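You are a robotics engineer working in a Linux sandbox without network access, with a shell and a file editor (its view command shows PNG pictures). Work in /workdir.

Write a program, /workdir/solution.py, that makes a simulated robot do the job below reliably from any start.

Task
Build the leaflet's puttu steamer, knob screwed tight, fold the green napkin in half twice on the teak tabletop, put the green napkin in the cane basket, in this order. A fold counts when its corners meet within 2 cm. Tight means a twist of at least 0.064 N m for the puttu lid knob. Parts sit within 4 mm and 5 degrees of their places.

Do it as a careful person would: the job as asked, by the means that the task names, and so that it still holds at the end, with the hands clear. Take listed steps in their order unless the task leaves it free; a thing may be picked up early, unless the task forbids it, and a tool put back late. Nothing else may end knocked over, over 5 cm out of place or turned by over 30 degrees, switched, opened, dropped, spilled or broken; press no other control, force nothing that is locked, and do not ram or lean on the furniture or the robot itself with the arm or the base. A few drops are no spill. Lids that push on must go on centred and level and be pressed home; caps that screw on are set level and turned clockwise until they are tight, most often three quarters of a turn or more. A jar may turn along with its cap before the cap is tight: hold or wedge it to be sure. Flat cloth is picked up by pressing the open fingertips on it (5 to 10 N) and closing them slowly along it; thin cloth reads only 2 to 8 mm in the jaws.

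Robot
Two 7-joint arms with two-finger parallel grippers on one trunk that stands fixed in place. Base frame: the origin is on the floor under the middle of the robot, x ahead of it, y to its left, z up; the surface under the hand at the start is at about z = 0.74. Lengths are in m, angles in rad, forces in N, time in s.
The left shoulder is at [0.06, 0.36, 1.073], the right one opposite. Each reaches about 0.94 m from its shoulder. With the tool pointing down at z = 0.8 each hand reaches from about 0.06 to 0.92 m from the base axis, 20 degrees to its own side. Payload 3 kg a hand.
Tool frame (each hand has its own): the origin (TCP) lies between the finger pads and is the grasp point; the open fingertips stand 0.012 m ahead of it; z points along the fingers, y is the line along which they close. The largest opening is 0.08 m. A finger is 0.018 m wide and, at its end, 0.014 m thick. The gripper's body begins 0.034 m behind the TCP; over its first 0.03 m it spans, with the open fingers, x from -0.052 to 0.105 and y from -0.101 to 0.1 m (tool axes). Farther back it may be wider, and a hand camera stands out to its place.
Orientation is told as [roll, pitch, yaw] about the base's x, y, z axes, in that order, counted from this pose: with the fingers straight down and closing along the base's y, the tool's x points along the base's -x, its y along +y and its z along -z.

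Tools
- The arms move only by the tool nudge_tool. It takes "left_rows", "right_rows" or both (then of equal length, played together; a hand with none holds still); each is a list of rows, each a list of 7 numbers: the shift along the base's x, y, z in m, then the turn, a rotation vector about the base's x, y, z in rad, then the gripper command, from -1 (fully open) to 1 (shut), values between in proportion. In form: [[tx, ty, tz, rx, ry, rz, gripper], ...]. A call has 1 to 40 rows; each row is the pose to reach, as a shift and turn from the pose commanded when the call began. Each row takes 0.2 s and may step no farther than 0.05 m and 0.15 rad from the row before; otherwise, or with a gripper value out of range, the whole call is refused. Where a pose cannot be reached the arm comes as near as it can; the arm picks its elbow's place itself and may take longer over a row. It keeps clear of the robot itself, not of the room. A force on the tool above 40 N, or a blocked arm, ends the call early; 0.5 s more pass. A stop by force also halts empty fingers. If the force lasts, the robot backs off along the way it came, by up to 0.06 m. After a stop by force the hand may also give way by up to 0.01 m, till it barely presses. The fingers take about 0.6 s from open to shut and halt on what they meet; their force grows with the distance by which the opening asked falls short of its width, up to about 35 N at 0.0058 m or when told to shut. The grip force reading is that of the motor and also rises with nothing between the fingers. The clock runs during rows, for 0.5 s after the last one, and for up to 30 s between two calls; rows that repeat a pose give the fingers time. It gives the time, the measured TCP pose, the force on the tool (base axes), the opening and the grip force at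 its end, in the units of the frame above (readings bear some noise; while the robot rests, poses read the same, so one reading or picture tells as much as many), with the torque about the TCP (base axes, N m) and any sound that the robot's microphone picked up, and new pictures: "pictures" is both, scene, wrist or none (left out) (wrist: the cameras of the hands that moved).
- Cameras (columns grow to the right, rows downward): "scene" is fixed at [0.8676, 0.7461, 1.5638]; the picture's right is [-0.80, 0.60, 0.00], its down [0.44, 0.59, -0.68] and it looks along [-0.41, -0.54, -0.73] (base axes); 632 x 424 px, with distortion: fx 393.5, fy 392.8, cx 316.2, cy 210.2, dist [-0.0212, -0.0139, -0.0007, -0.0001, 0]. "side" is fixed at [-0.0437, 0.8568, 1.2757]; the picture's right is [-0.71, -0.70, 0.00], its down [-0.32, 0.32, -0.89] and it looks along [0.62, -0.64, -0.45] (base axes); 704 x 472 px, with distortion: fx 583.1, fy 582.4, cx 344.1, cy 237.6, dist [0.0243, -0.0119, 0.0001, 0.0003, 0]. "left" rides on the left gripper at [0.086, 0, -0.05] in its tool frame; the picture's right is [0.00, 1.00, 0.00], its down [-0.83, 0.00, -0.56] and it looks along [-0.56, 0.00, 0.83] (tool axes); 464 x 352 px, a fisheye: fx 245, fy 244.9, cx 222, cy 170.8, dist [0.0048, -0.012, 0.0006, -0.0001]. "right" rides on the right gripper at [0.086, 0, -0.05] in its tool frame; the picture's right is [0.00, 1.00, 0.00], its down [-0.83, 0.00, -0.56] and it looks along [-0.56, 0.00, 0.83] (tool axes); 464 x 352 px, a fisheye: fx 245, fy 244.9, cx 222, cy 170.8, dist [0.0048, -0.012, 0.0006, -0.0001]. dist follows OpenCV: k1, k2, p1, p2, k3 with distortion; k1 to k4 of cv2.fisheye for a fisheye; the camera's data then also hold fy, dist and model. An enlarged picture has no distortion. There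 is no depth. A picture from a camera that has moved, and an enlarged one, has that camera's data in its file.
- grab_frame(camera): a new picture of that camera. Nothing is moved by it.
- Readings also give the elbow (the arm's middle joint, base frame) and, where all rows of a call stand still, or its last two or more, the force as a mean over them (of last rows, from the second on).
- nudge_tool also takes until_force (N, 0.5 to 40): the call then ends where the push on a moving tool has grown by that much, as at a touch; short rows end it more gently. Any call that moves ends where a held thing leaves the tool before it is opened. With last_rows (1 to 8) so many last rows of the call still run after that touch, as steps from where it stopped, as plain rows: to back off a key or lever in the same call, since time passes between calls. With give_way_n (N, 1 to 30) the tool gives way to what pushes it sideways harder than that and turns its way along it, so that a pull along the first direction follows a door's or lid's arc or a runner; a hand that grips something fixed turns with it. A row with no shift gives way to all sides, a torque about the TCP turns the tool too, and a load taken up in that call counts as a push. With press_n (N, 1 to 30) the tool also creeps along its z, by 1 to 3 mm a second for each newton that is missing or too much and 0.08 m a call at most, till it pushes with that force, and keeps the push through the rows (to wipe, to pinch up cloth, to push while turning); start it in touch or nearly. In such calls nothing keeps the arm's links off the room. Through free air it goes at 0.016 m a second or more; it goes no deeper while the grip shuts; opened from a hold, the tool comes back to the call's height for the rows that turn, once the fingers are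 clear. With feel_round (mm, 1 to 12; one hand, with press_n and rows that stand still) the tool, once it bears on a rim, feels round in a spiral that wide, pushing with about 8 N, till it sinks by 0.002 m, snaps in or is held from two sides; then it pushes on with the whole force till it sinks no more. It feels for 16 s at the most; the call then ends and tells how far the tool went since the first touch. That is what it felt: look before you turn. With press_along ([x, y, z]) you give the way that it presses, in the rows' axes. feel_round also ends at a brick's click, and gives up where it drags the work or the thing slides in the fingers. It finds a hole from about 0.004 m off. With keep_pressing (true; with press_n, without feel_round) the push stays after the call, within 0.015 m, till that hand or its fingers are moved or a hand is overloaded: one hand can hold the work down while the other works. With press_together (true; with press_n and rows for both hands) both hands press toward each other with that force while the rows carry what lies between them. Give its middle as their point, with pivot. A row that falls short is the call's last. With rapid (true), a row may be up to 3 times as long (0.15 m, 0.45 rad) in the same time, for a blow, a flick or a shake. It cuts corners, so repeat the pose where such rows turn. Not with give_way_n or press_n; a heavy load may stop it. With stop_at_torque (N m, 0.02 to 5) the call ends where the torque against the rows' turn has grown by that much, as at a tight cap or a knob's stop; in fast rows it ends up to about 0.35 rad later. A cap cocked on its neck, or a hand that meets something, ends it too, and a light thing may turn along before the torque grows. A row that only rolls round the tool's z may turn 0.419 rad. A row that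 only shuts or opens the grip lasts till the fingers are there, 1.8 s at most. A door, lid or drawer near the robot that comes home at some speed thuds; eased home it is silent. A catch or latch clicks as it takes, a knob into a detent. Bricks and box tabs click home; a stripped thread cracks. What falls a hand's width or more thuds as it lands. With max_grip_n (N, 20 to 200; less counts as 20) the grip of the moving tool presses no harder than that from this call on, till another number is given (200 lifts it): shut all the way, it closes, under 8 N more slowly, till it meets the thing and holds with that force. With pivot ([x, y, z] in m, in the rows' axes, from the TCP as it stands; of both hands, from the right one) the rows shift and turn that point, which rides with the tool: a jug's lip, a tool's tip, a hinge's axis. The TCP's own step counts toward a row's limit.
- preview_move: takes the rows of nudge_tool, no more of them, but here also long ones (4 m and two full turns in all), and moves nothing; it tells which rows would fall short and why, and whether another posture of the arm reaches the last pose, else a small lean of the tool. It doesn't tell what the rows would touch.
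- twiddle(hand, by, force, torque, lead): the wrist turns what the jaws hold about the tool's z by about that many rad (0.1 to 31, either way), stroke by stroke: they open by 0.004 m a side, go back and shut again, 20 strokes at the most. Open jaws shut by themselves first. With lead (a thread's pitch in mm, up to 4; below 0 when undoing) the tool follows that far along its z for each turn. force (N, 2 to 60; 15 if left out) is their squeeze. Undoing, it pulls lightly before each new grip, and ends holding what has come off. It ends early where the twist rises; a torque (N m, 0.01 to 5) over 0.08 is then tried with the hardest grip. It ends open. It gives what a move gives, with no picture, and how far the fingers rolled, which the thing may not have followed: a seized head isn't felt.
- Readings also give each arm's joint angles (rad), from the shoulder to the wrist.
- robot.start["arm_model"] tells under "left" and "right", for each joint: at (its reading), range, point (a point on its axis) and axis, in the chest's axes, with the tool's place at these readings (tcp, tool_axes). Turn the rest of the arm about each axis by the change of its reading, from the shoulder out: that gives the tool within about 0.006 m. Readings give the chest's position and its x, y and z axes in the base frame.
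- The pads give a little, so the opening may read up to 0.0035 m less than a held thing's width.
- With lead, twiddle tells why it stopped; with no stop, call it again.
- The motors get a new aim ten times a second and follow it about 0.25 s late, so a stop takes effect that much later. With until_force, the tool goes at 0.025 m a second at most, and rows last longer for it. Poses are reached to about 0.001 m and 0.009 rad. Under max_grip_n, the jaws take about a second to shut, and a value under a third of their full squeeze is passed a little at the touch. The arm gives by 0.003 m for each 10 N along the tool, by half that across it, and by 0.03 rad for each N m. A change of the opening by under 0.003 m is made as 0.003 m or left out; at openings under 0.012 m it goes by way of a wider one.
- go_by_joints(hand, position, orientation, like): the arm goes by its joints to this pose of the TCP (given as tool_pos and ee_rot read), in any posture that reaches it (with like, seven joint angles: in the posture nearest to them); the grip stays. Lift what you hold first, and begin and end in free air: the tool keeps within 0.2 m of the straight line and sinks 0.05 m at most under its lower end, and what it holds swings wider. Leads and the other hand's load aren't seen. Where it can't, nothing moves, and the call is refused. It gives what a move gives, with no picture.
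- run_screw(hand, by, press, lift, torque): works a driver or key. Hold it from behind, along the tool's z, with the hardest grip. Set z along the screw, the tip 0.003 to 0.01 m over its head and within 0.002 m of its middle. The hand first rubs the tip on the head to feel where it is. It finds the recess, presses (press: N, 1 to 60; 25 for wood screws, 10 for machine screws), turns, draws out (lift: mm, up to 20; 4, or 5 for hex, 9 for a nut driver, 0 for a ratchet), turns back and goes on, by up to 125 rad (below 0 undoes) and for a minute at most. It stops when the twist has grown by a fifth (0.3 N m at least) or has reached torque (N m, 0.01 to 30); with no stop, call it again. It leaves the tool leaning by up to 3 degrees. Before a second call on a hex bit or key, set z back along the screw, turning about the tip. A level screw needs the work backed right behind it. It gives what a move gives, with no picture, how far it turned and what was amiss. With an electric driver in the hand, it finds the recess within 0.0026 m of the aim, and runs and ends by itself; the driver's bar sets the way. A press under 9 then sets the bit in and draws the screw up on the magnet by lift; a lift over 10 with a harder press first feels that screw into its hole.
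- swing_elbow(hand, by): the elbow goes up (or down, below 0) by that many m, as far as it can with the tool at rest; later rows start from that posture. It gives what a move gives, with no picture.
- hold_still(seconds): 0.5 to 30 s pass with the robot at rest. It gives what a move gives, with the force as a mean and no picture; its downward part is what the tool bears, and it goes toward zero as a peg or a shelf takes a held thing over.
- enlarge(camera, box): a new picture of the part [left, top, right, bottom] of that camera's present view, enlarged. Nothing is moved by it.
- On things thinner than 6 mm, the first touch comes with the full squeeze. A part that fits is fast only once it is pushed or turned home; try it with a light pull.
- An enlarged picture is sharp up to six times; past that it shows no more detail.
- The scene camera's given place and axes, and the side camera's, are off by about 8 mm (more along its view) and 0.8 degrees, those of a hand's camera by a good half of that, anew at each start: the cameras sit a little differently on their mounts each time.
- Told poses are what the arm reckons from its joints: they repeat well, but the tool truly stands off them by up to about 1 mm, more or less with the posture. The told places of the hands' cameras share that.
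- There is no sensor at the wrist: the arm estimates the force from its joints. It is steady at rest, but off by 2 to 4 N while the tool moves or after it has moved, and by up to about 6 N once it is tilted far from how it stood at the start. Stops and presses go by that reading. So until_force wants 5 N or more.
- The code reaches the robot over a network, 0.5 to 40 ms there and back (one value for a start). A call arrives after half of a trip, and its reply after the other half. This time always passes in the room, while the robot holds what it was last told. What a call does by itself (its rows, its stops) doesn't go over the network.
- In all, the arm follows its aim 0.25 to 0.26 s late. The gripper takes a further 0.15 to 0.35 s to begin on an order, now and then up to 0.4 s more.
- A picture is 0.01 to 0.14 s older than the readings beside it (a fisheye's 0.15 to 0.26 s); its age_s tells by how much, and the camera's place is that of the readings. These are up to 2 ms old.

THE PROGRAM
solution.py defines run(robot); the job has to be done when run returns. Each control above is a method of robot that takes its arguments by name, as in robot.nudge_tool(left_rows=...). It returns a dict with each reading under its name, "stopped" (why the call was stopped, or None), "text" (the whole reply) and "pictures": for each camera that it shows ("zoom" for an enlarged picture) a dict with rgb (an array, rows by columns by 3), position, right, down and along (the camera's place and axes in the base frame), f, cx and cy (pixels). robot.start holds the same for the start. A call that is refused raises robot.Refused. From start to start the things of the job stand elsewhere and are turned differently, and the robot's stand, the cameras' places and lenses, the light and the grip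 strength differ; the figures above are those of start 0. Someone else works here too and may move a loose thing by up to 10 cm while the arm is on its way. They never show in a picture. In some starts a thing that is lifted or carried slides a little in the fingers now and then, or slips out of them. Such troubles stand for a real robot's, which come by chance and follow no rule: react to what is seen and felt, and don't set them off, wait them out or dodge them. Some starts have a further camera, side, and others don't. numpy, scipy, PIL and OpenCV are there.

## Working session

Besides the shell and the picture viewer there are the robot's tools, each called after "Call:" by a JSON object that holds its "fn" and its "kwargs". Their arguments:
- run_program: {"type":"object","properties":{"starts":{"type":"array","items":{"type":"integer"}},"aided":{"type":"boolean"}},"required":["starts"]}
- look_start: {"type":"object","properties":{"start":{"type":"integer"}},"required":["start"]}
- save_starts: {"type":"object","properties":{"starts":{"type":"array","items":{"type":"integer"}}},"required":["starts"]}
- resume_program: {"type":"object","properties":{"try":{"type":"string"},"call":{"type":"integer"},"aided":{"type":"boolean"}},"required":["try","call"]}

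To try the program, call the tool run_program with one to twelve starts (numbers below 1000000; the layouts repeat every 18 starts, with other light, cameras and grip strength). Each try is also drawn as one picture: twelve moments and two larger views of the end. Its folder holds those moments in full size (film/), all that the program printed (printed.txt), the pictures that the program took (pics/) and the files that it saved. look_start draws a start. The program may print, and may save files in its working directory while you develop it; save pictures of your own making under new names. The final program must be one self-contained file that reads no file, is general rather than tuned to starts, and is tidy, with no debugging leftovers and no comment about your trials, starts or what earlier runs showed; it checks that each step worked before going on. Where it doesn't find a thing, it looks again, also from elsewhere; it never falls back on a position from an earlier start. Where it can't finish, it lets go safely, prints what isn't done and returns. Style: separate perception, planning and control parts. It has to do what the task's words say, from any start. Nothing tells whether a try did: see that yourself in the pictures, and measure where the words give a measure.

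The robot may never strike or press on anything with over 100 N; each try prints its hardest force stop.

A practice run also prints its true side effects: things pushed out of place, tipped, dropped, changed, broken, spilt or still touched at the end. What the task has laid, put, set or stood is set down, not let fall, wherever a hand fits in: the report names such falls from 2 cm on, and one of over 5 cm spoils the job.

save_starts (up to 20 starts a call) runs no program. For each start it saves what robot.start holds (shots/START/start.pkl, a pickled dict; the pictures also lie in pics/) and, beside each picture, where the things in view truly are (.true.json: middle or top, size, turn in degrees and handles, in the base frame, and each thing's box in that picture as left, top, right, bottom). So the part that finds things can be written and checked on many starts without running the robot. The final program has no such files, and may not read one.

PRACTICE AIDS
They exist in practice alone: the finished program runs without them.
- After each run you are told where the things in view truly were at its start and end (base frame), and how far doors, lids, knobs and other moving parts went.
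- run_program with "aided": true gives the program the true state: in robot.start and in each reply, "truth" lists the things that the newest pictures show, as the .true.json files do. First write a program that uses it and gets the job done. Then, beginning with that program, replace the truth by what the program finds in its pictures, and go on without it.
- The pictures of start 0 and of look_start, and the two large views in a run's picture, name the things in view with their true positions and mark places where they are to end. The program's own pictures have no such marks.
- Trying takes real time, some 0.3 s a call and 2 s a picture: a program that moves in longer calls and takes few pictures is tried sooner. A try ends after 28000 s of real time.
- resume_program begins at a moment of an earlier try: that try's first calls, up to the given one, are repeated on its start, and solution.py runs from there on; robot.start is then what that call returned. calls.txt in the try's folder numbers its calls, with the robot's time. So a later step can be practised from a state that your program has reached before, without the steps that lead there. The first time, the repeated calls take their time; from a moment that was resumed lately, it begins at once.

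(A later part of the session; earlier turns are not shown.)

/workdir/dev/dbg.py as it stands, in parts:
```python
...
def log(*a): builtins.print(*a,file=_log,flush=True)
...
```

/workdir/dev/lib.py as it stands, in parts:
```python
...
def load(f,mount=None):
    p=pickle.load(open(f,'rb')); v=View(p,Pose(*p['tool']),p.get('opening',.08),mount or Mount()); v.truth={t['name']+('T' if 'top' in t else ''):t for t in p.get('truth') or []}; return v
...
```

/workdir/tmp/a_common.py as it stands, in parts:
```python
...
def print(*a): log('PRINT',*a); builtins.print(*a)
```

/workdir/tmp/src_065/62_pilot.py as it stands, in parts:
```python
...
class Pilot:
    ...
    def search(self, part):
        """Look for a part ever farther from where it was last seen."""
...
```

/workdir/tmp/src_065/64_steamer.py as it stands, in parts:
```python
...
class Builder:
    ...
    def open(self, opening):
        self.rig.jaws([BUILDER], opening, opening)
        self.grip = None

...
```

```bash
cd /workdir; cat tmp/f3.py; python tmp/f3.py 065; nproc; for s in 216 217 219 220 221 225; do echo == $s; grep -n -A14 "PLAN fold" runs/065_start$s/log.txt | tail -16 | cut -c1-170; done
```

```text
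import sys,glob,pickle,re,numpy as np
def C(d,n): return np.array(pickle.load(open('%s/%s.vw'%(d,n),'rb'))['truth']['green napkin']['own_corners'])
u=lambda a:np.array([np.cos(np.radians(a)),np.sin(np.radians(a)),0])
f=lambda v:'(%3.0f,%3.0f,%2.0f)'%tuple(1000*v)
for d in sorted(sum([glob.glob('/workdir/runs/%s_start*'%r) for r in sys.argv[1:]],[])):
    L=[l for l in open(d+'/log.txt') if l.startswith(('LOOK',' PLAN',' IRON','  pinch'))]; seq=[]
    for l in L:
        if l.startswith('LOOK'): seq.append([l.split()[1],l,''])
        elif seq: seq[-1][2]+=l
    for i,(n,look,act) in enumerate(seq[:-1]):
        if 'PLAN turn' not in act or ' f2 ' not in seq[i+1][1]: continue
        a,b=map(float,re.search(r'(-?\d+)>(-?\d+)',act).groups()); c=C(d,n); o=np.argsort((c-c.mean(0))@u(a)); fw=-u(b)
        mid=np.array(pickle.load(open('%s/%s.vw'%(d,n),'rb'))['truth']['green napkin']['centre']); side=np.cross([0,0,1],fw); side*=np.sign(side@(c.mean(0)-mid)); A=np.array([fw,side,[0,0,1]])
        low=o[:2][np.argsort(c[o[:2],2])]; top=o[2:]; top=top[np.argsort([ (t-low[0])%2 for t in top])[::-1]]
        # order: bottom(L1), L2, L3, L4(top)
        order=[low[0],low[1],top[1],top[0]]
        e=C(d,seq[i+1][0]); ref=e[low].mean(0)*[1,1,0]+[0,0,.741]
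        print(d[-12:].replace('_start',':'),'%4d'%a,re.search(r'\(.*\)',act)[0].replace(' ',''),re.search(r'pinch (\[.*?\])',act)[1].replace('0.00','').replace('0.0','.'),'low moved',f(A@(e-c)[low].mean(0))[:-4],'F1 pair diff',f(A@(c[order[1]]-c[order[0]]))[:-4],f(A@(c[order[2]]-c[order[3]]))[:-4],'|',*[f(A@(e[k]-ref)) for k in order])
065:216  -22 (0.15,0.15) [81, 22] low moved ( -2,  2 F1 pair diff ( -5,  5 (  4, -1 | (  1, -3, 0) ( -1,  3, 0) ( 27, -4, 0) (  4,  8, 6)
065:217    0 (0.0,0.3) [25, 23] low moved ( -4,  1 F1 pair diff (  4,  2 (  0,  1 | (  1, -7, 0) ( -1,  7, 0) (  6, 11, 7) (-11, 10,13)
065:219   15 (0.0,0.15) [32, 61] low moved ( -4,  1 F1 pair diff ( -8, 10 ( -7,  7 | (  3, -7, 0) ( -3,  7, 0) ( 20,  3, 7) ( -1,  5,13)
065:220   -7 (0.0,0.15) [51, 54] low moved ( -0,  5 F1 pair diff ( -0, -7 (  2, -5 | ( -2,  5, 1) (  2, -5, 1) ( -8, -4, 7) (  1, -8, 2)
065:221 -174 (0.15,0.0) [.109, 4] low moved (-41, -3 F1 pair diff (-10,  7 ( -3, -3 | (  6, -4, 0) ( -6,  4, 2) ( -7,  9,15) (-26, 11, 9)
065:222    0 (0.3,0.0) [27, 32] low moved (-13, 12 F1 pair diff ( 25, 37 (  4,  2 | (-12,-24, 0) ( 12, 24, 0) ( 20, 19, 1) ( 21,  7, 6)
065:223   -1 (0.0,0.3) [.111, 24] low moved ( -6,  3 F1 pair diff (-39,-53 ( -3, -2 | ( 23, 26, 0) (-23,-26, 0) ( 24, 29, 6) ( 27, 18,15)
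065:225   -7 (0.15,0.0) [36, 52] low moved ( -5, 13 F1 pair diff ( -2, -4 ( -2, -3 | ( -1,  5, 0) (  1, -5, 0) (  5, -8,11) ( 15,-12,12)
2
== 216
17: PLAN fold span 0.311 -25>68 [281, 106] run 0.27  lr
18-  pinch [0.0022, 0.0026] z [-0.1, 0.1] #92
19-LOOK n05 0.47 f0 0 [354, 185] d [5, 9, 345, 347, 351, 353] z [5, 0, 2, 7] #105 t230 real 680
20-  skew 1
21- IRON
22-  press l 5 [14] [4]
23-  press l 6 [14] [4]
24-LOOK n06 0.47 f1 1 [358, 183] d [7, 8, 346, 349, 351, 355] z [0, 0, 1, 7] #134 t270 real 775
25- PLAN turn span 0.127 -22>-21 [128, 106] run 0.00 (0.15, 0.15) lr
26-  pinch [0.0081, 0.0022] z [-0.8, -0.2] #147
27-  covered 0.00
28-  covered 0.00
29-  press lr 5 [16, 17] [3, 4]
30-  press lr 5 [17, 17] [4, 5]
31-LOOK n07 0.27 f2 1 [199, 188] d [6, 10, 13, 26, 26, 29] z [0, 0, 6, 0] #178 t332 real 1001
== 217
17: PLAN fold span 0.312 -172>90 [220, 234] run 0.27  lr
18-  pinch [0.0021, 0.0025] z [0.1, 0.4] #89
19-LOOK n05 0.48 f0 0 [356, 183] d [7, 12, 348, 349, 352, 353] z [0, 0, 12, 6] #103 t222 real 693
20-  skew 5
21- IRON
22-  press l 6 [14] [4]
23-  press l 6 [14] [4]
24-LOOK n06 0.48 f1 1 [357, 181] d [6, 9, 349, 349, 353, 353] z [0, 0, 9, 4] #133 t262 real 804
25- PLAN turn span 0.139 0>0 [79, 180] run 0.00 (0.0, 0.3) lr
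26-  pinch [0.0025, 0.0023] z [-0.5, 1.6] #141
27-  covered 0.00
28-  covered 0.00
29-  press lr 5 [15, 18] [4, 4]
30-  press lr 5 [15, 17] [4, 4]
31-LOOK n07 0.26 f2 1 [187, 187] d [10, 13, 17, 17, 20, 24] z [0, 13, 7, 0] #172 t321 real 1048
== 219
30: PLAN fold span 0.318 -18>-75 [256, 49] run 0.27  lr
31-  pinch [0.0026, 0.0026] z [-0.1, 0.1] #161
32-LOOK n08 0.46 f0 0 [361, 174] d [10, 14, 345, 352, 353, 360] z [0, 0, 7, 7] #175 t394 real 1143
33-  skew 0
34- IRON
35-  press l 5 [14] [4]
36-  press l 5 [14] [4]
37-LOOK n09 0.47 f1 1 [364, 172] d [9, 15, 344, 351, 352, 359] z [0, 0, 0, 7] #203 t433 real 1247
38- PLAN turn span 0.128 15>14 [104, 69] run 0.00 (0.0, 0.15) lr
39-  pinch [0.0032, 0.0061] z [-0.3, -0.3] #213
40-  covered 0.00
41-  covered 0.00
42-  press lr 7 [15, 15] [5, 6]
43-  press lr 7 [16, 15] [4, 5]
44-LOOK n10 0.25 f2 1 [195, 180] d [13, 15, 18, 21, 22, 24] z [0, 13, 7, 0] #248 t500 real 1510
== 220
35: PLAN fold span 0.320 81>82 [260, 171] run 0.27  lr
36-  pinch [0.002, 0.002] z [1.0, 0.0] #234
37-LOOK n12 0.50 f0 0 [362, 183] d [9, 10, 348, 348, 351, 351] z [8, 6, 14, 9] #247 t536 real 1457
38-  skew 1
39- IRON
40-  press l 5 [15] [4]
41-  press l 5 [15] [4]
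42-LOOK n13 0.49 f1 1 [361, 181] d [7, 9, 351, 351, 353, 353] z [4, 6, 13, 4] #275 t579 real 1566
43- PLAN turn span 0.142 -7>-7 [114, 138] run 0.00 (0.0, 0.15) lr
44-  pinch [0.0051, 0.0054] z [0.6, 0.1] #286
45-  covered 0.00
46-  covered 0.00
47-  press lr 4 [16, 17] [4, 5]
48-  press lr 5 [16, 17] [4, 5]
49-LOOK n14 0.25 f2 1 [185, 180] d [3, 10, 11, 11, 12, 13] z [1, 7, 2, 1] #316 t638 real 1823
== 221
39: PLAN fold span 0.317 171>98 [210, 262] run 0.27  lr
40-  pinch [0.0026, 0.0026] z [0.1, -0.6] #211
41-LOOK n09 0.46 f0 0 [356, 172] d [6, 7, 344, 348, 350, 354] z [1, 0, 0, 6] #227 t470 real 1581
42-  skew 0
43- IRON
44-  press l 5 [14] [5]
45-  press l 5 [14] [4]
46-LOOK n10 0.45 f1 1 [357, 170] d [7, 7, 345, 350, 352, 356] z [0, 0, 0, 4] #255 t510 real 1717
47- PLAN turn span 0.127 -172>-173 [294, 218] run 0.06 (0.15, 0.0) lr
48-  #263 t=524.6 nudge_tool stopped in row 4 (left hand): the force on the tool passed its limit at 40 N (the readings are from after the stop); the commanded pose is no
49-  #266 t=528.0 nudge_tool stopped in row 5 (left hand): the force on the tool passed its limit at 40 N (the readings are from after the stop); the commanded pose is no
50-  pinch [0.0059, 0.0023] z [-0.2, 0.2] #266
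51-  covered 0.00
52-  covered 0.25
53-PRINT a layer stayed on the table
== 225
18: PLAN fold span 0.318 -179>-98 [210, -41] run 0.27  lr
19-  pinch [0.0023, 0.0021] z [0.6, 0.0] #132
20-LOOK n06 0.48 f0 0 [358, 179] d [4, 6, 346, 347, 350, 352] z [0, 0, 0, 0] #147 t304 real 950
21-  skew 2
22- IRON
23-  press l 5 [15] [3]
24-  press l 6 [15] [5]
25-LOOK n07 0.48 f1 1 [361, 179] d [4, 4, 350, 352, 353, 354] z [0, 0, 0, 0] #176 t345 real 1068
26- PLAN turn span 0.138 -7>-8 [78, 28] run 0.00 (0.15, 0.0) lr
27-  pinch [0.0036, 0.0052] z [0.5, -0.4] #184
28-  covered 0.00
29-  covered 0.00
30-  press lr 6 [17, 15] [5, 5]
31-  press lr 5 [17, 15] [4, 4]
32-LOOK n08 0.25 f2 1 [190, 185] d [10, 10, 12, 18, 19, 26] z [11, 0, 0, 12] #216 t404 real 1323
```

```bash
cd /workdir; cat tmp/a_common.py; cat dev/exp.sh dev/dbg.py; ls runs/065_start217 | head -80 | tr '\n' ' '; python - <<E
import json,glob
f=glob.glob('shots/*/pics/*scene*.true.json')[0]
d=json.load(open(f))
for t in (d if isinstance(d,list) else d.get('things',d)):
    if 'napkin' in str(t): print(t)
E
```

```text
def tcheck(tag,S,q):
    t=TRUTH.get(NAMES[S])
    if t and q is not None: log('  ',tag,S.name,'err',np.round(1000*(q@vec(.0245*(S is CUP),0,S.height/2)-t['centre']),1),'tilt %.0f/%d'%(np.degrees(angle_between(q.axis,UP)),t['tilt']),'true',t['centre'],t['yaw'])
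    else: log('  ',tag,S.name,'NONE',t and t['centre'])
CNT=[0]; KEEP=[True]
_lr=Pilot.look
def _lk(P,*a,**k):
    v=_lr(P,*a,**k); CNT[0]+=1
    if KEEP[0]: keep('v%02d'%CNT[0],v)
    return v
Pilot.look=_lk
_insp=Pilot.inspect
def inspect(P,S,q):
    n=CNT[0]; r=_insp(P,S,q); tcheck('inspect v%d-%d #%d t%s'%(n+1,CNT[0],P.rig.ncall,P.rig.readings['time']),S,r); return r
Pilot.inspect=inspect
_low=Builder.lower
def lower(B,goal):
    h=_low(B,goal); log('   lower',B.grip.part.name,'h %.1f'%(1000*h),'dxy',np.round(1000*(B.tool.p-goal.p)[:2],1),'w',B.rig.width('left'),'F',B.rig.force('left')); tcheck('held',B.grip.part,B.room.parts[B.grip.part]); return h
Builder.lower=lower
_cl=Builder.close
def close(B,g):
    try: _cl(B,g)
    finally: log('   close',g.part.name,'pitch %.1f'%g.pitch,B.rig.width('left'),g.width)
Builder.close=close
_add=Builder.add
def add(B,S):
    _add(B,S); B.pilot.glance(LOOKER); log('ADDED',S.name,'#%d'%B.rig.ncall,'t',B.rig.readings['time'],'real %.0f'%(time.time()-T0),'foot',B.foot); tlog('on',*[x for x in B.stack+[S] if NAMES[x] in TRUTH])
Builder.add=add
_sc=Builder.screw
def screw(B,a,n):
    z=B.tool.p[2]; y=[TRUTH[NAMES[S]]['yaw'] for S in (KNOB,LID,CUP)]; _sc(B,a,n); log('   screw %.1f sunk %.1f'%(n,1000*(z-B.tool.p[2])),'yaws',y,[TRUTH[NAMES[S]]['yaw'] for S in (KNOB,LID,CUP)],'T',B.rig.readings['left_wrist_torque'])
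Builder.screw=screw
def print(*a): log('PRINT',*a); builtins.print(*a)
#!/bin/bash
# solution.py = all sources + debug helpers + experiment from stdin
cd /workdir; cat src/*.py dev/dbg.py - > solution.py; python3 -m py_compile solution.py
import builtins, pickle, time, json, os, sys, traceback
_trace=open('trace.txt','w')
np.set_printoptions(precision=4,suppress=True,linewidth=170)
_log=open('log.txt','w'); T0=time.time()
def log(*a): builtins.print(*a,file=_log,flush=True)
TRUTH={}
_call=Rig.call
def _note(r):
    for t in r.get('truth') or []: TRUTH[t['name']+('T' if 'top' in t else '')]=t
def call(s,control,**k):
    r=_call(s,control,**k); _note(r); s.ncall=getattr(s,'ncall',0)+1
    odd=[l for l in r['text'].split('\n') if not l.startswith(('time','left_','right_','chest','left joints allow','right joints allow','taken','stops so far')) and 'cx and cy' not in l]
    if odd: log('  #%d t=%s'%(s.ncall,s.readings['time']),control,' | '.join(odd)[:400])
    R=s.readings; hs=[h for h in HANDS if h+'_rows' in k or k.get('hand')==h] or ['left']
    builtins.print('#%d t=%s %s'%(s.ncall,R['time'],control),sys._getframe(1).f_code.co_name,'<'.join(f.name for f in traceback.extract_stack()[-7:-2][::-1]),{a:(len(b) if a.endswith('rows') else b) for a,b in k.items() if a not in('like','position','orientation','box')},*['%s p %s r %s w %s gf %s F %s T %s'%(h[0],R[h+'_tool_pos'],R[h+'_ee_rot'],R[h+'_grip_width'],R[h+'_grasp_force'],R[h+'_wrist_force'],R[h+'_wrist_torque']) for h in hs],r['stopped'] or '',file=_trace,flush=True)
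    return r
Rig.call=call
def state(g,h,tag=''):
    r=g.readings; log(tag,h,'#%d'%g.ncall,'t',r['time'],'real %.0f'%(time.time()-T0),'p',g.pose(h).p,'rot',r[h+'_ee_rot'],'F',g.force(h),'w',g.width(h),'gf',r[h+'_grasp_force'],'q',np.round(g.joints(h),2))
def keep(name,v):
    v=pickle.loads(pickle.dumps({k:(x.p,x.R) if isinstance(x,Pose) else x for k,x in vars(v).items() if k not in('raw_colours','hidden','mount')}|{'error':v.mount.error,'cast':v.mount.cast,'truth':dict(TRUTH)}))
    pickle.dump(v,open(name+'.vw','wb'))
def _project(c,P):
    A=np.array([c['right'],c['down'],c['along']]); q=(np.array(P)-c['position'])@A.T
    return np.stack([c['cx']+c['f']*q[:,0]/q[:,2],c['cy']+c['f']*q[:,1]/q[:,2]],1)
_cams={}
def zoom_at(g,name,P,rad,cam='scene'):
    if cam not in _cams: _cams[cam]=g.robot.start['pictures'].get(cam) or g.call('grab_frame',camera=cam)['pictures'][cam]
    c=_cams[cam]; H,W=c['rgb'].shape[:2]; u=_project(c,np.array([P]))[0]; k=c['f']*rad/norm(np.array(P)-c['position'])
    try: p=g.call('enlarge',camera=cam,box=[int(x) for x in (max(0,u[0]-k),max(0,u[1]-k),min(W,u[0]+k),min(H,u[1]+k))])['pictures']['zoom']; cv2.imwrite(name+'.png',p['rgb'][:,:,::-1])
    except StepFailed: pass
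def guarded(f):
    def run(robot):
        import traceback
        P=Pilot(robot); P.rig.ncall=0; _note(robot.start)
        try: f(P)
        except Exception: log(traceback.format_exc())
        log('end t %s real %.0f'%(P.rig.readings['time'],time.time()-T0))
    return run
NAMES={POT:'puttu pot',NOZZLE:'steam nozzle',CUP:'puttu cup',SIEVE:'sieve disc',LID:'puttu cup lid',KNOB:'puttu lid knob'}
def tpose(S):
    t=TRUTH[NAMES[S]]; R=turn(UP*np.radians(t['yaw'])); c=np.array(t['centre'])
    return Pose(c-R@[.0245 if S is CUP else 0,0,S.height/2],R)
def tlog(tag,*Ss):
    for S in Ss:
        t=TRUTH[NAMES[S]]; log(' ',tag,S.name,'foot',tpose(S).p,'yaw',t['yaw'],'tilt',t['tilt'])
def cd(tag):
    if 'green napkin' not in TRUTH: return
    c=np.array(TRUTH['green napkin']['own_corners']); log(tag,'dist',{f'{i}{j}':round(1000*norm(c[i]-c[j])) for i,j in itertools.combinations(range(4),2)},c.tolist())
    return c
def draw_nap(N,view,truth=None,marks=()):
    P=N.plan; im=sample(view.rgb,view.project(P.grid))[:,:,::-1].copy(); I=lambda p:tuple(np.round(P.cells(np.array(p))).astype(int))
    for p,h in zip(N.outline,N.hem):
        cv2.circle(im,I(p),1,(255,80,0) if h>.3 else (0,0,0),-1)
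    for t in N.tips:
        if t.likeness>.3: cv2.putText(im,'%.2f'%t.likeness,I(t.p-.025*t.inward-[0,.02,0]),0,.7,(0,255,255),2)

    if truth and 'green napkin' in truth:
      for i,c in enumerate(truth['green napkin']['own_corners']): cv2.circle(im,I(c),4,(0,0,255),-1); cv2.putText(im,'%d:%d'%(i,round(c[2]*1000-741)),I(np.array(c)+[.022,.004,0]),0,.6,(80,80,255),2)
    for m in marks: cv2.drawMarker(im,I(m),(255,255,0),0,22,2)
    cv2.putText(im,'%.2f'%N.share,(5,im.shape[0]-8),0,.8,(255,255,255),2)
    return im[::-1,::-1] if 0 else im
def restore(P,s):
    g=P.rig; R=P.room; D=SAVED[s]; TRUTH.update({k:v for k,v in D['truth'].items() if k not in TRUTH})
    P.mount.cast=np.array(D['cast']); P.mount.error=np.array(D['error'])
    t=TRUTH['teak tabletopT']['top']; R.front=t[0]-.39; R.ends=(t[1]-.7775,t[1]+.7775)
    def fp(n,off): t=TRUTH[n]; return frame(at_height(t['centre'],TABLE),np.radians(t['yaw']+off))
    R.board=fp('yellow prep board',90); R.basket=fp('cane basket',90); R.leaflet=fp('puttu steamer leaflet',90)@frame(vec(-.0965,0,0),0)
    R.parts={S:tpose(S) for S in PARTS if NAMES[S] in TRUTH}; c=np.array(TRUTH['green napkin']['corners']+TRUTH['green napkin']['own_corners']); R.napkin=c*[1,1,0]+[0,0,TABLE]
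def closeup(P,name,p,d=.2,el=.5,r=.06,yaws=ALL_ROUND):
    try: v=P.look(np.array([p]),r,(d,d+.04),(el,el+.15,el+.3),yaws); cv2.imwrite(name+'.png',v.rgb[:,:,::-1])
    except StepFailed as e: log('closeup',name,e)
calls.txt film film.png log.txt n01.png n01.vw n02.png n02.vw n03.png n03.vw n04.png n04.vw n05.png n05.vw n05_s.png n06.png n06.vw n06_s.png n07.png n07.vw n07_s.png n08.png n08.vw n08_s.png n09.png n09.vw n09_s.png n10.png n10.vw n10_s.png pics printed.txt solution.py trace.txt {'name': 'green napkin', 'centre': [0.569, 0.015, 0.762], 'corners': [[0.467, -0.081, 0.77], [0.505, -0.13, 0.745], [0.666, 0.002, 0.741], [0.597, 0.109, 0.741]], 'top_z': 0.811, 'own_corners': [[0.592, 0.004, 0.741], [0.597, 0.109, 0.741], [0.552, 0.096, 0.742], [0.497, -0.102, 0.741]], 'lies_open': 0.22, 'box': [259, 154, 316, 219]}
```

```bash
cd /workdir; cat dev/off.py; cat dev/tile.py; python dev/tile.py 3 620 runs/065_start217/n07_s.png runs/065_start219/n10_s.png runs/065_start216/n07_s.png runs/065_start225/n08_s.png runs/065_start220/n14_s.png runs/065_start217/n07.png
```

```text
exec(open('/workdir/dev/lib.py').read())
mm=lambda x:np.round(1000*np.asarray(x)).astype(int).tolist()
def tpose(T,S):
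    t=T[NAMES[S]]; R=turn(UP*np.radians(t['yaw'])); return Pose(np.array(t['centre'])-R@[.0245 if S is CUP else 0,0,S.height/2],R)
_rigs={}
def world(f,parts=False):
    """space (steamer built), napkin, view from a kept view"""
    v=vload(f); T=v.truth; s=int(f.split('start')[1].split('/')[0])%18
    rig=_rigs.setdefault(s,None) or Rig(FakeRobot(s)); _rigs[s]=rig
    R=Room(); t=T['teak tabletopT']['top']; R.front=t[0]-.39; R.ends=(t[1]-.7775,t[1]+.7775)
    fp=lambda n,off: frame(at_height(T[n]['centre'],TABLE),np.radians(T[n]['yaw']+off))
    R.board=fp('yellow prep board',90); R.basket=fp('cane basket',90); R.leaflet=fp('puttu steamer leaflet',90)@frame(vec(-.0965,0,0),0)
    pot=tpose(T,POT); R.parts={S:tpose(T,S) for S in PARTS} if parts else {POT:pot,NOZZLE:pot.raised(.091),CUP:pot.raised(.117),LID:pot.raised(.173),KNOB:pot.raised(.203)}
    c=np.array(T['green napkin']['own_corners']); m=np.array(T['green napkin']['centre'])
    N=Napkin(Plan(v,m-.33,m+.33,TABLE+.002),R.front)
    return Space(rig.arms,R),N,v
D=lambda q:round(np.degrees(heading(q.R[:,0])))
def show(C,S):
    if C is None: return 'NONE'
    H=C.hang; return '%s%s%s span %.3f sl %.2f %d>%d %s'%('hem' if H.is_hem else 'one' if not H.span else 'two','P'*C.lay.plough,'F'*H.flipped,H.span,H.slack,D(H.edge),D(C.lay.end),mm(C.lay.end.p[:2]-[S.room.front,0]))
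#!/usr/bin/env python3
import sys,cv2,numpy as np,os
cols=int(sys.argv[1]); W=int(sys.argv[2]); fs=[f for f in sys.argv[3:] if os.path.exists(f)]
ims=[]; cv2.imwrite('/workdir/tmp/a.png',np.zeros((8,8,3),np.uint8))
if not fs: sys.exit('no files')
for f in fs:
    im=cv2.imread(f); h,w=im.shape[:2]; im=cv2.resize(im,(W,int(h*W/w)),interpolation=cv2.INTER_AREA if W<w else cv2.INTER_CUBIC)
    cv2.putText(im,os.path.basename(f)[:-4],(4,16),0,.5,(255,255,0),1); ims.append(im)
rows=[]
for i in range(0,len(ims),cols):
    r=ims[i:i+cols]; H=max(x.shape[0] for x in r)
    r=[np.pad(x,((0,H-x.shape[0]),(0,0),(0,0))) for x in r]; r+=[np.zeros_like(r[0])]*(cols-len(r)); rows.append(np.hstack(r))
cv2.imwrite('/workdir/tmp/a.png',np.vstack(rows))
```

View /workdir/tmp/a.png

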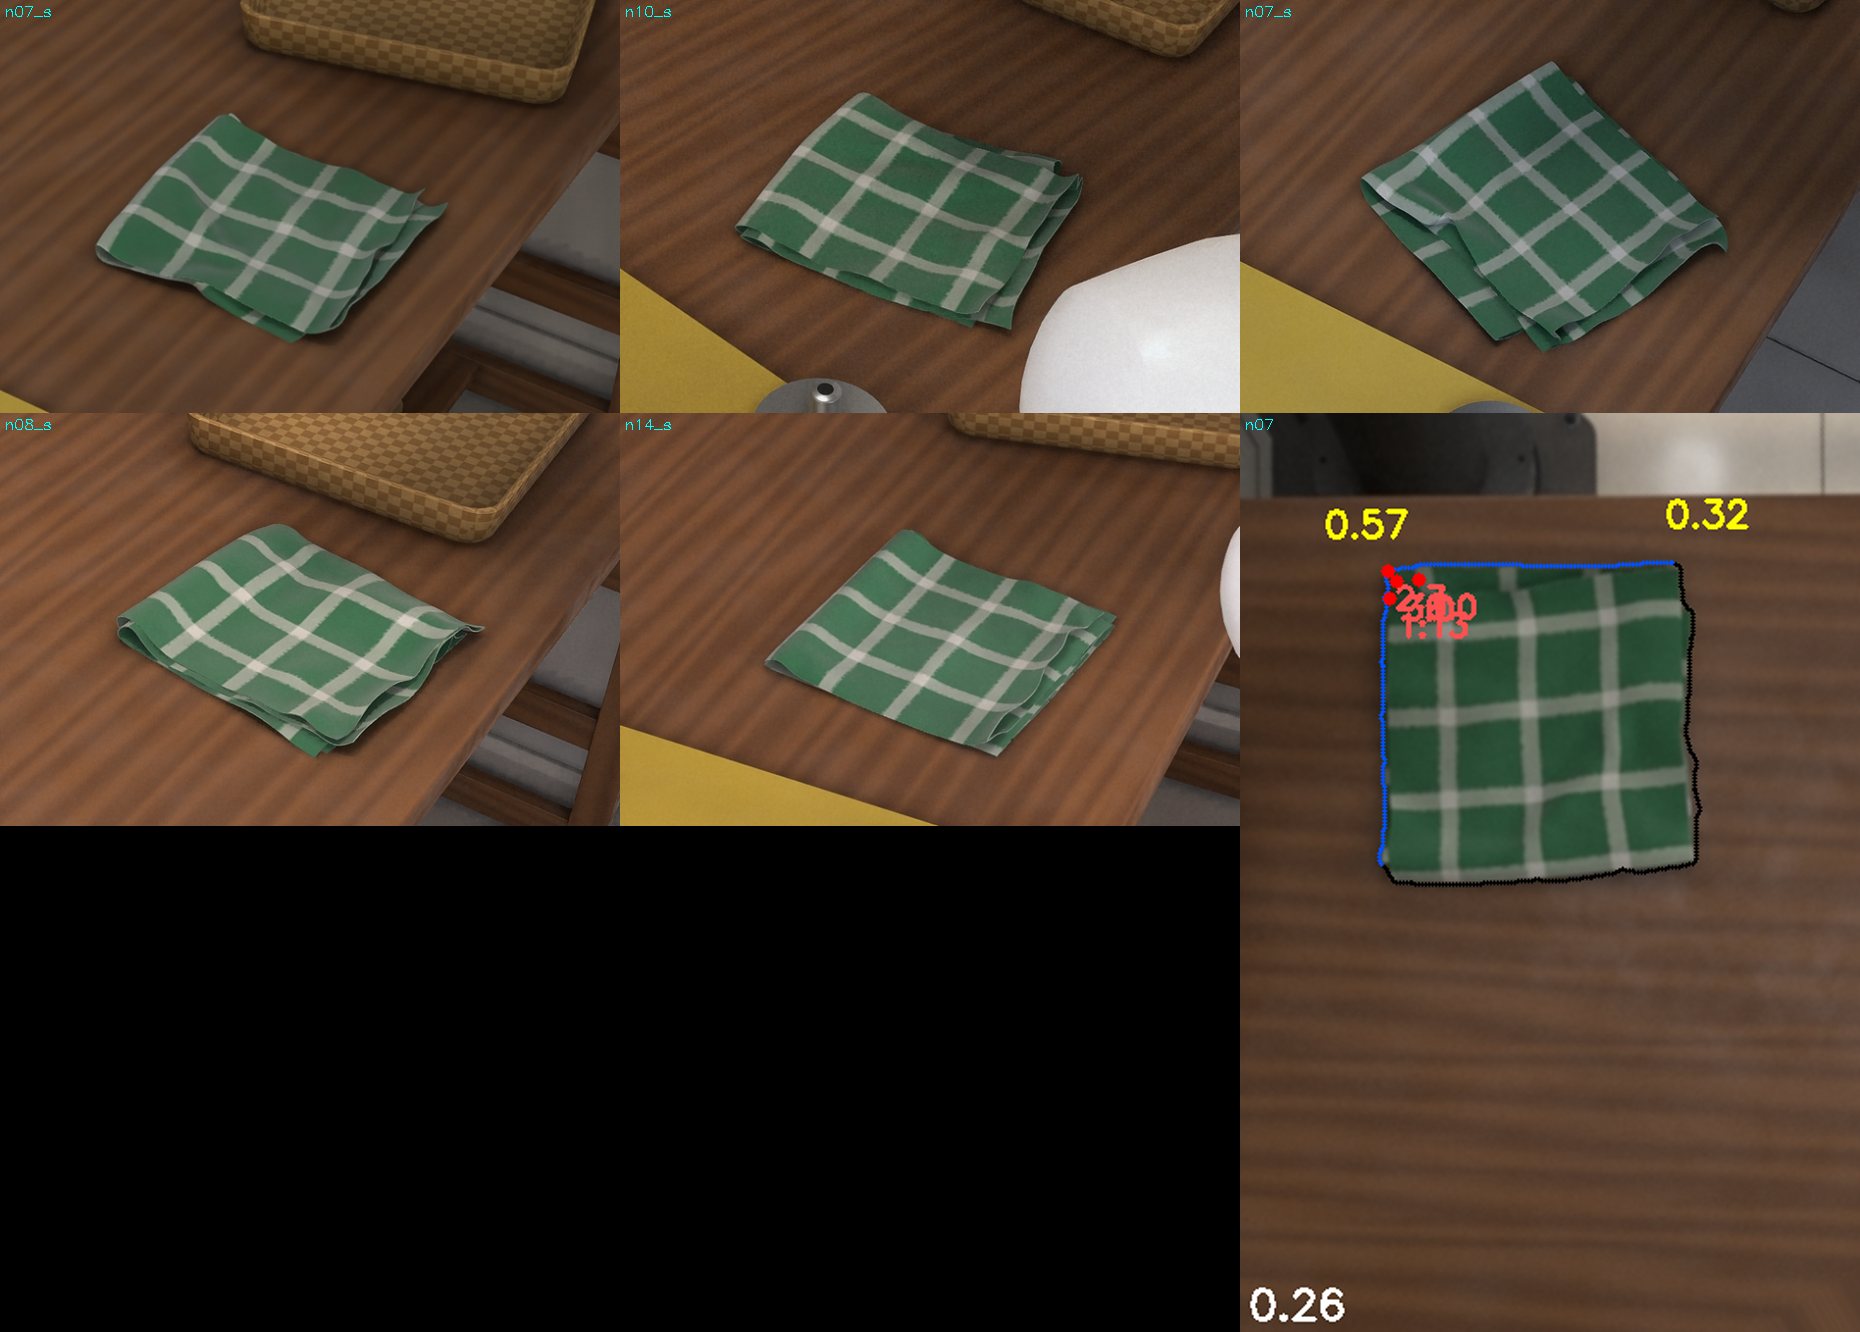

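```bash
cd /workdir; python - <<'E'
import glob,re
for d in sorted(glob.glob('runs/0[56]*_start*')):
    try: L=open(d+'/log.txt').read().split('\n')
    except: continue
    prev=None; act=''
    for l in L:
        if l.startswith('LOOK'):
            m=re.search(r'd (\[.*?\]) z (\[.*?\])',l); cur=(l.split()[1],m and eval(m[1])[-1],m and m[2],l.split()[3])
            if prev and prev[3]=='f2' and prev[1] and prev[1]<60: print(d[5:].replace('_start',':'),prev[0],prev[1],'->',cur[1],cur[2],act[:110])
            prev=cur; act=''
        elif l.startswith((' PLAN',' IRON',' STROKE','  pinch','PRINT')): act+=re.sub(r'\s+',' ',l)[:45]
E
ls tmp/e_*.py | tr '\n' ' '; ls runs | sed 's/_.*//' | uniq -c | tail -14 | tr '\n' ' '
```

```text
056:180 n06 45 -> 45 [14, 7, 0, 0]  PLAN stow span 0.141 -24>-7 [255, -317] run  pinch [0.002, 0.0073] z [-0.6, 1.2] #170PRINT a layer stayed on 
056:180 n07 45 -> 53 [7, 4, 0, 0]  PLAN stow span 0.140 -22>-7 [255, -317] run  pinch [0.0021, 0.0022] z [0.2, 0.5] #195PRINT a layer stayed on 
056:180 n08 53 -> 46 [23, 6, 0, 0]  PLAN stow span 0.146 -26>-7 [256, -317] run  pinch [0.0016, 0.0019] z [0.6, 0.4] #219PRINT a layer stayed on 
056:180 n09 46 -> 227 [18, 9, 5, 12]  PLAN stow span 0.150 -30>-18 [249, -316] run pinch [0.0043, 0.0039] z [0.8, 0.3] #241
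056:184 n09 21 -> 21 [0, 18, 8, 0]  PLAN stow span 0.144 167>-167 [123, -295] ru pinch [0.045, 0.045] z [52.2, 40.9] #229PRINT a hand did not get
056:184 n10 21 -> 29 [0, 27, 16, 7]  PLAN stow span 0.147 169>-167 [123, -294] ru pinch [0.0021, 0.0021] z [0.4, 1.1] #249PRINT a layer stayed on 
056:184 n11 29 -> 43 [0, 37, 21, 7]  PLAN stow span 0.143 171>103 [176, -211] run pinch [0.0024, 0.0024] z [0.9, 1.6] #273PRINT a layer stayed on 
056:184 n12 43 -> 47 [0, 32, 12, 9]  PLAN stow span 0.139 168>103 [176, -211] run pinch [0.0027, 0.0027] z [0.8, 4.1] #296PRINT a layer stayed on 
056:184 n13 47 -> 41 [0, 24, 18, 10]  PLAN stow span 0.142 165>103 [176, -210] run pinch [0.0024, 0.0033] z [0.8, 1.6] #319PRINT a layer stayed on 
056:184 n14 41 -> 31 [5, 25, 10, 15]  PLAN stow span 0.144 167>103 [176, -211] run pinch [0.0027, 0.0036] z [0.8, 2.0] #343
056:189 n11 24 -> 22 [0, 13, 14, 0]  PLAN stow span 0.000 -128>-133 [133, -304] r pinch [0.004] z [0.9] #256PRINT a layer stayed on the table
056:189 n12 22 -> 21 [0, 17, 14, 0]  PLAN stow span 0.000 -126>-133 [133, -304] r pinch [0.0025] z [0.7] #276PRINT a layer stayed on the table
056:189 n13 21 -> 28 [0, 21, 21, 0]  PLAN stow span 0.000 -125>-133 [133, -304] r pinch [0.0025] z [0.7] #297PRINT a layer stayed on the table
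056:189 n14 28 -> 34 [5, 19, 20, 4]  PLAN stow span 0.000 -128>-133 [133, -304] r pinch [0.0029] z [0.6] #317
056:194 n07 27 -> 11 [14, 16, 18, 10]  PLAN stow span 0.000 45>136 [187, -94] run 0 pinch [0.0027] z [1.2] #192
056:194 n08 11 -> None None PRINT Fold 2 is not neat and has to be made aPRINT Fold 1 is not neat and has to be made a PLAN thru span 0.15
060:145 n03 30 -> 28 [4, 9, 16, 1] 
060:145 n04 28 -> 36 [14, 19, 23, 2]  pinch [0.0047] z [0.2] #66
060:145 n05 36 -> 28 [15, 13, 31, 5]  PLAN stow span 0.000 45>-31 [224, -200] run  pinch [0.004] z [0.1] #83
061:145 n03 27 -> 15 [4, 11, 13, 1] 
062:145 n03 29 -> 26 [4, 11, 12, 0]  IRON ('l', 95)
062:145 n04 26 -> 26 [3, 11, 13, 0]  PLAN stow span 0.000 -97>-76 [180, -224] run pinch [0.003] z [0.3] #59PRINT a layer stayed on the table
062:145 n05 26 -> 28 [1, 9, 12, 0]  IRON ('l', 95)
062:145 n06 28 -> 28 [2, 8, 12, 0]  PLAN stow span 0.000 -104>-76 [180, -224] ru pinch [0.005] z [0.2] #90PRINT a layer stayed on the table
062:145 n07 28 -> 28 [1, 8, 12, 0]  IRON ('l', 95)
063:145 n03 27 -> 12 [5, 11, 13, 2]  IRON ('l', 95)
063:145 n04 12 -> 19 [5, 18, 18, 5]  PLAN stow span 0.000 -87>-76 [180, -224] run pinch [0.0075] z [0.1] #61
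063:145 n05 19 -> 19 [5, 16, 18, 5]  IRON ('l', 95)
064:138 n06 18 -> 17 [0, 15, 7, 0]  IRON ('l', 95)
064:138 n07 17 -> 99 [5, 19, 12, 5]  PLAN stow span 0.000 -95>-174 [130, -335] ru pinch [0.003] z [0.6] #595
064:138 n13 36 -> 26 [13, 2, 0, 21]  IRON ('l', 95)
064:138 n14 26 -> 72 [11, 5, 6, 24]  PLAN stow span 0.000 77>91 [189, -269] run 0 pinch [0.0084] z [0.9] #736
064:198 n23 41 -> 29 [22, 12, -2, -1]  IRON ('l', 95)
064:198 n24 29 -> 69 [30, 17, 6, 10]  PLAN stow span 0.000 83>83 [199, -249] run 0 pinch [0.0029] z [0.8] #834
064:199 n08 17 -> 17 [11, 0, 0, 11]  IRON ('l', 95)
064:199 n09 17 -> 27 [17, 5, 5, 16]  PLAN stow span 0.000 84>104 [158, -107] run  pinch [0.0092] z [1.0] #435
064:199 n10 27 -> 28 [17, 5, 5, 15]  IRON ('l', 95)
064:203 n22 42 -> 28 [2, 8, 17, 0]  IRON ('l', 95)
064:203 n23 28 -> None None PRINT Handling the napkin: the hands have no 
064:204 n08 50 -> 43 [-22, 7, 4, 2]  IRON ('l', 95)
064:204 n09 43 -> 38 [5, 14, 13, 11]  PLAN stow span 0.000 69>94 [192, -236] run 0 pinch [0.0042] z [0.1] #506
064:204 n10 38 -> 38 [5, 12, 11, 9]  IRON ('r', 95)
064:206 n08 39 -> 41 [9, -1, 0, 2]  IRON ('l', 95)
064:206 n09 41 -> 63 [12, 5, 5, 10]  PLAN stow span 0.000 79>94 [176, -110] run 0 pinch [0.0047] z [0.2] #580
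064:207 n06 23 -> 22 [0, 5, 8, 14]  IRON ('l', 95)
064:207 n07 22 -> 73 [5, 5, 10, 20]  PLAN stow span 0.000 -81>-88 [194, -302] run pinch [0.0077] z [0.5] #426
064:208 n07 29 -> 25 [0, 1, 0, 12]  IRON ('r', 95)
064:208 n08 25 -> 102 [5, 5, 5, 16]  PLAN stow span 0.000 -104>-98 [147, -195] ru pinch [0.0053] z [0.3] #415
064:211 n09 23 -> 21 [0, -1, 10, 17]  IRON ('r', 95)
064:211 n10 21 -> 76 [8, 5, 19, 21]  PLAN stow span 0.000 -101>-102 [167, -276] r pinch [0.0023] z [0.4] #506
064:213 n07 17 -> 13 [0, 11, 8, 4]  IRON ('l', 95)
064:213 n08 13 -> 53 [5, 12, 13, 6]  PLAN stow span 0.000 84>122 [168, -107] run  pinch [0.0073] z [0.6] #494
064:213 n09 53 -> 53 [5, 12, 13, 6]  IRON ('l', 95)
064:214 n08 25 -> 24 [9, 0, 0, 0]  IRON ('l', 95)
064:214 n09 24 -> 105 [11, 5, 5, 5]  PLAN stow span 0.000 -109>-86 [215, -326] ru pinch [0.0078] z [0.6] #496
065:216 n07 29 -> 32 [0, 0, 4, 0]  IRON
065:216 n08 32 -> 168 [5, 5, 5, 54]  PLAN stow span 0.144 -18>-7 [244, -314] run  pinch [0.0089, 0.0104] z [0.0, 1.2] #208
065:217 n07 24 -> 25 [0, 13, 5, 0]  IRON
065:217 n08 25 -> 30 [5, 21, 15, 6]  PLAN stow span 0.144 2>-76 [183, -214] run 0 pinch [0.0086, 0.0084] z [0.4, 2.4] #202
065:217 n09 30 -> 27 [5, 19, 13, 6]  IRON
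065:219 n10 24 -> 26 [0, 14, 4, 0]  IRON
065:219 n11 26 -> 32 [0, 1, 0, 5]  PLAN stow span 0.131 13>7 [289, -278] run 0. pinch [0.0113, 0.0035] z [0.7, 0.8] #279PRINT the hands could no
065:219 n12 32 -> None None PRINT Fold 2 is not neat and has to be made aPRINT Fold 1 is not neat and has to be made a PLAN thruS span 0.1
065:220 n14 13 -> 13 [0, 7, 2, 0]  IRON
065:220 n15 13 -> 63 [0, 0, 0, -1]  PLAN stow span 0.144 -7>8 [224, -265] run 0. pinch [0.0109, 0.0054] z [0.3, 0.9] #345PRINT the hands could no
065:221 n12 36 -> 36 [0, 9, 14, 2]  IRON
065:221 n13 36 -> 43 [5, 15, 33, 10]  PLAN stow span 0.125 -178>166 [200, -115] ru pinch [0.0063, 0.004] z [0.8, 0.0] #354
065:221 n14 43 -> 43 [5, 12, 15, 6]  IRON
065:222 n17 53 -> 54 [0, 1, 6, 0]  IRON
065:223 n17 38 -> 36 [5, 5, 13, 23]  IRON
065:225 n08 26 -> 25 [10, 0, 0, 11]  IRON
065:225 n09 25 -> 42 [14, 5, 5, 17]  PLAN stow span 0.143 -8>-2 [244, -243] run 0 pinch [0.0125, 0.0029] z [1.3, -0.3] #245
065:225 n10 42 -> 43 [13, 5, 5, 17]  IRON
tmp/e_asm.py tmp/e_b1.py tmp/e_c2.py tmp/e_c3.py tmp/e_c4.py tmp/e_cloth.py tmp/e_f1.py tmp/e_fold.py tmp/e_k2.py tmp/e_k3.py tmp/e_k4.py tmp/e_k5.py tmp/e_s1.py tmp/e_s2.py tmp/e_s3.py tmp/e_t1.py tmp/e_w.py       1 052      12 053       1 054       1 055      12 056       1 057       1 058       1 059       1 060       1 061       1 062       1 063      12 064      12 065 
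```

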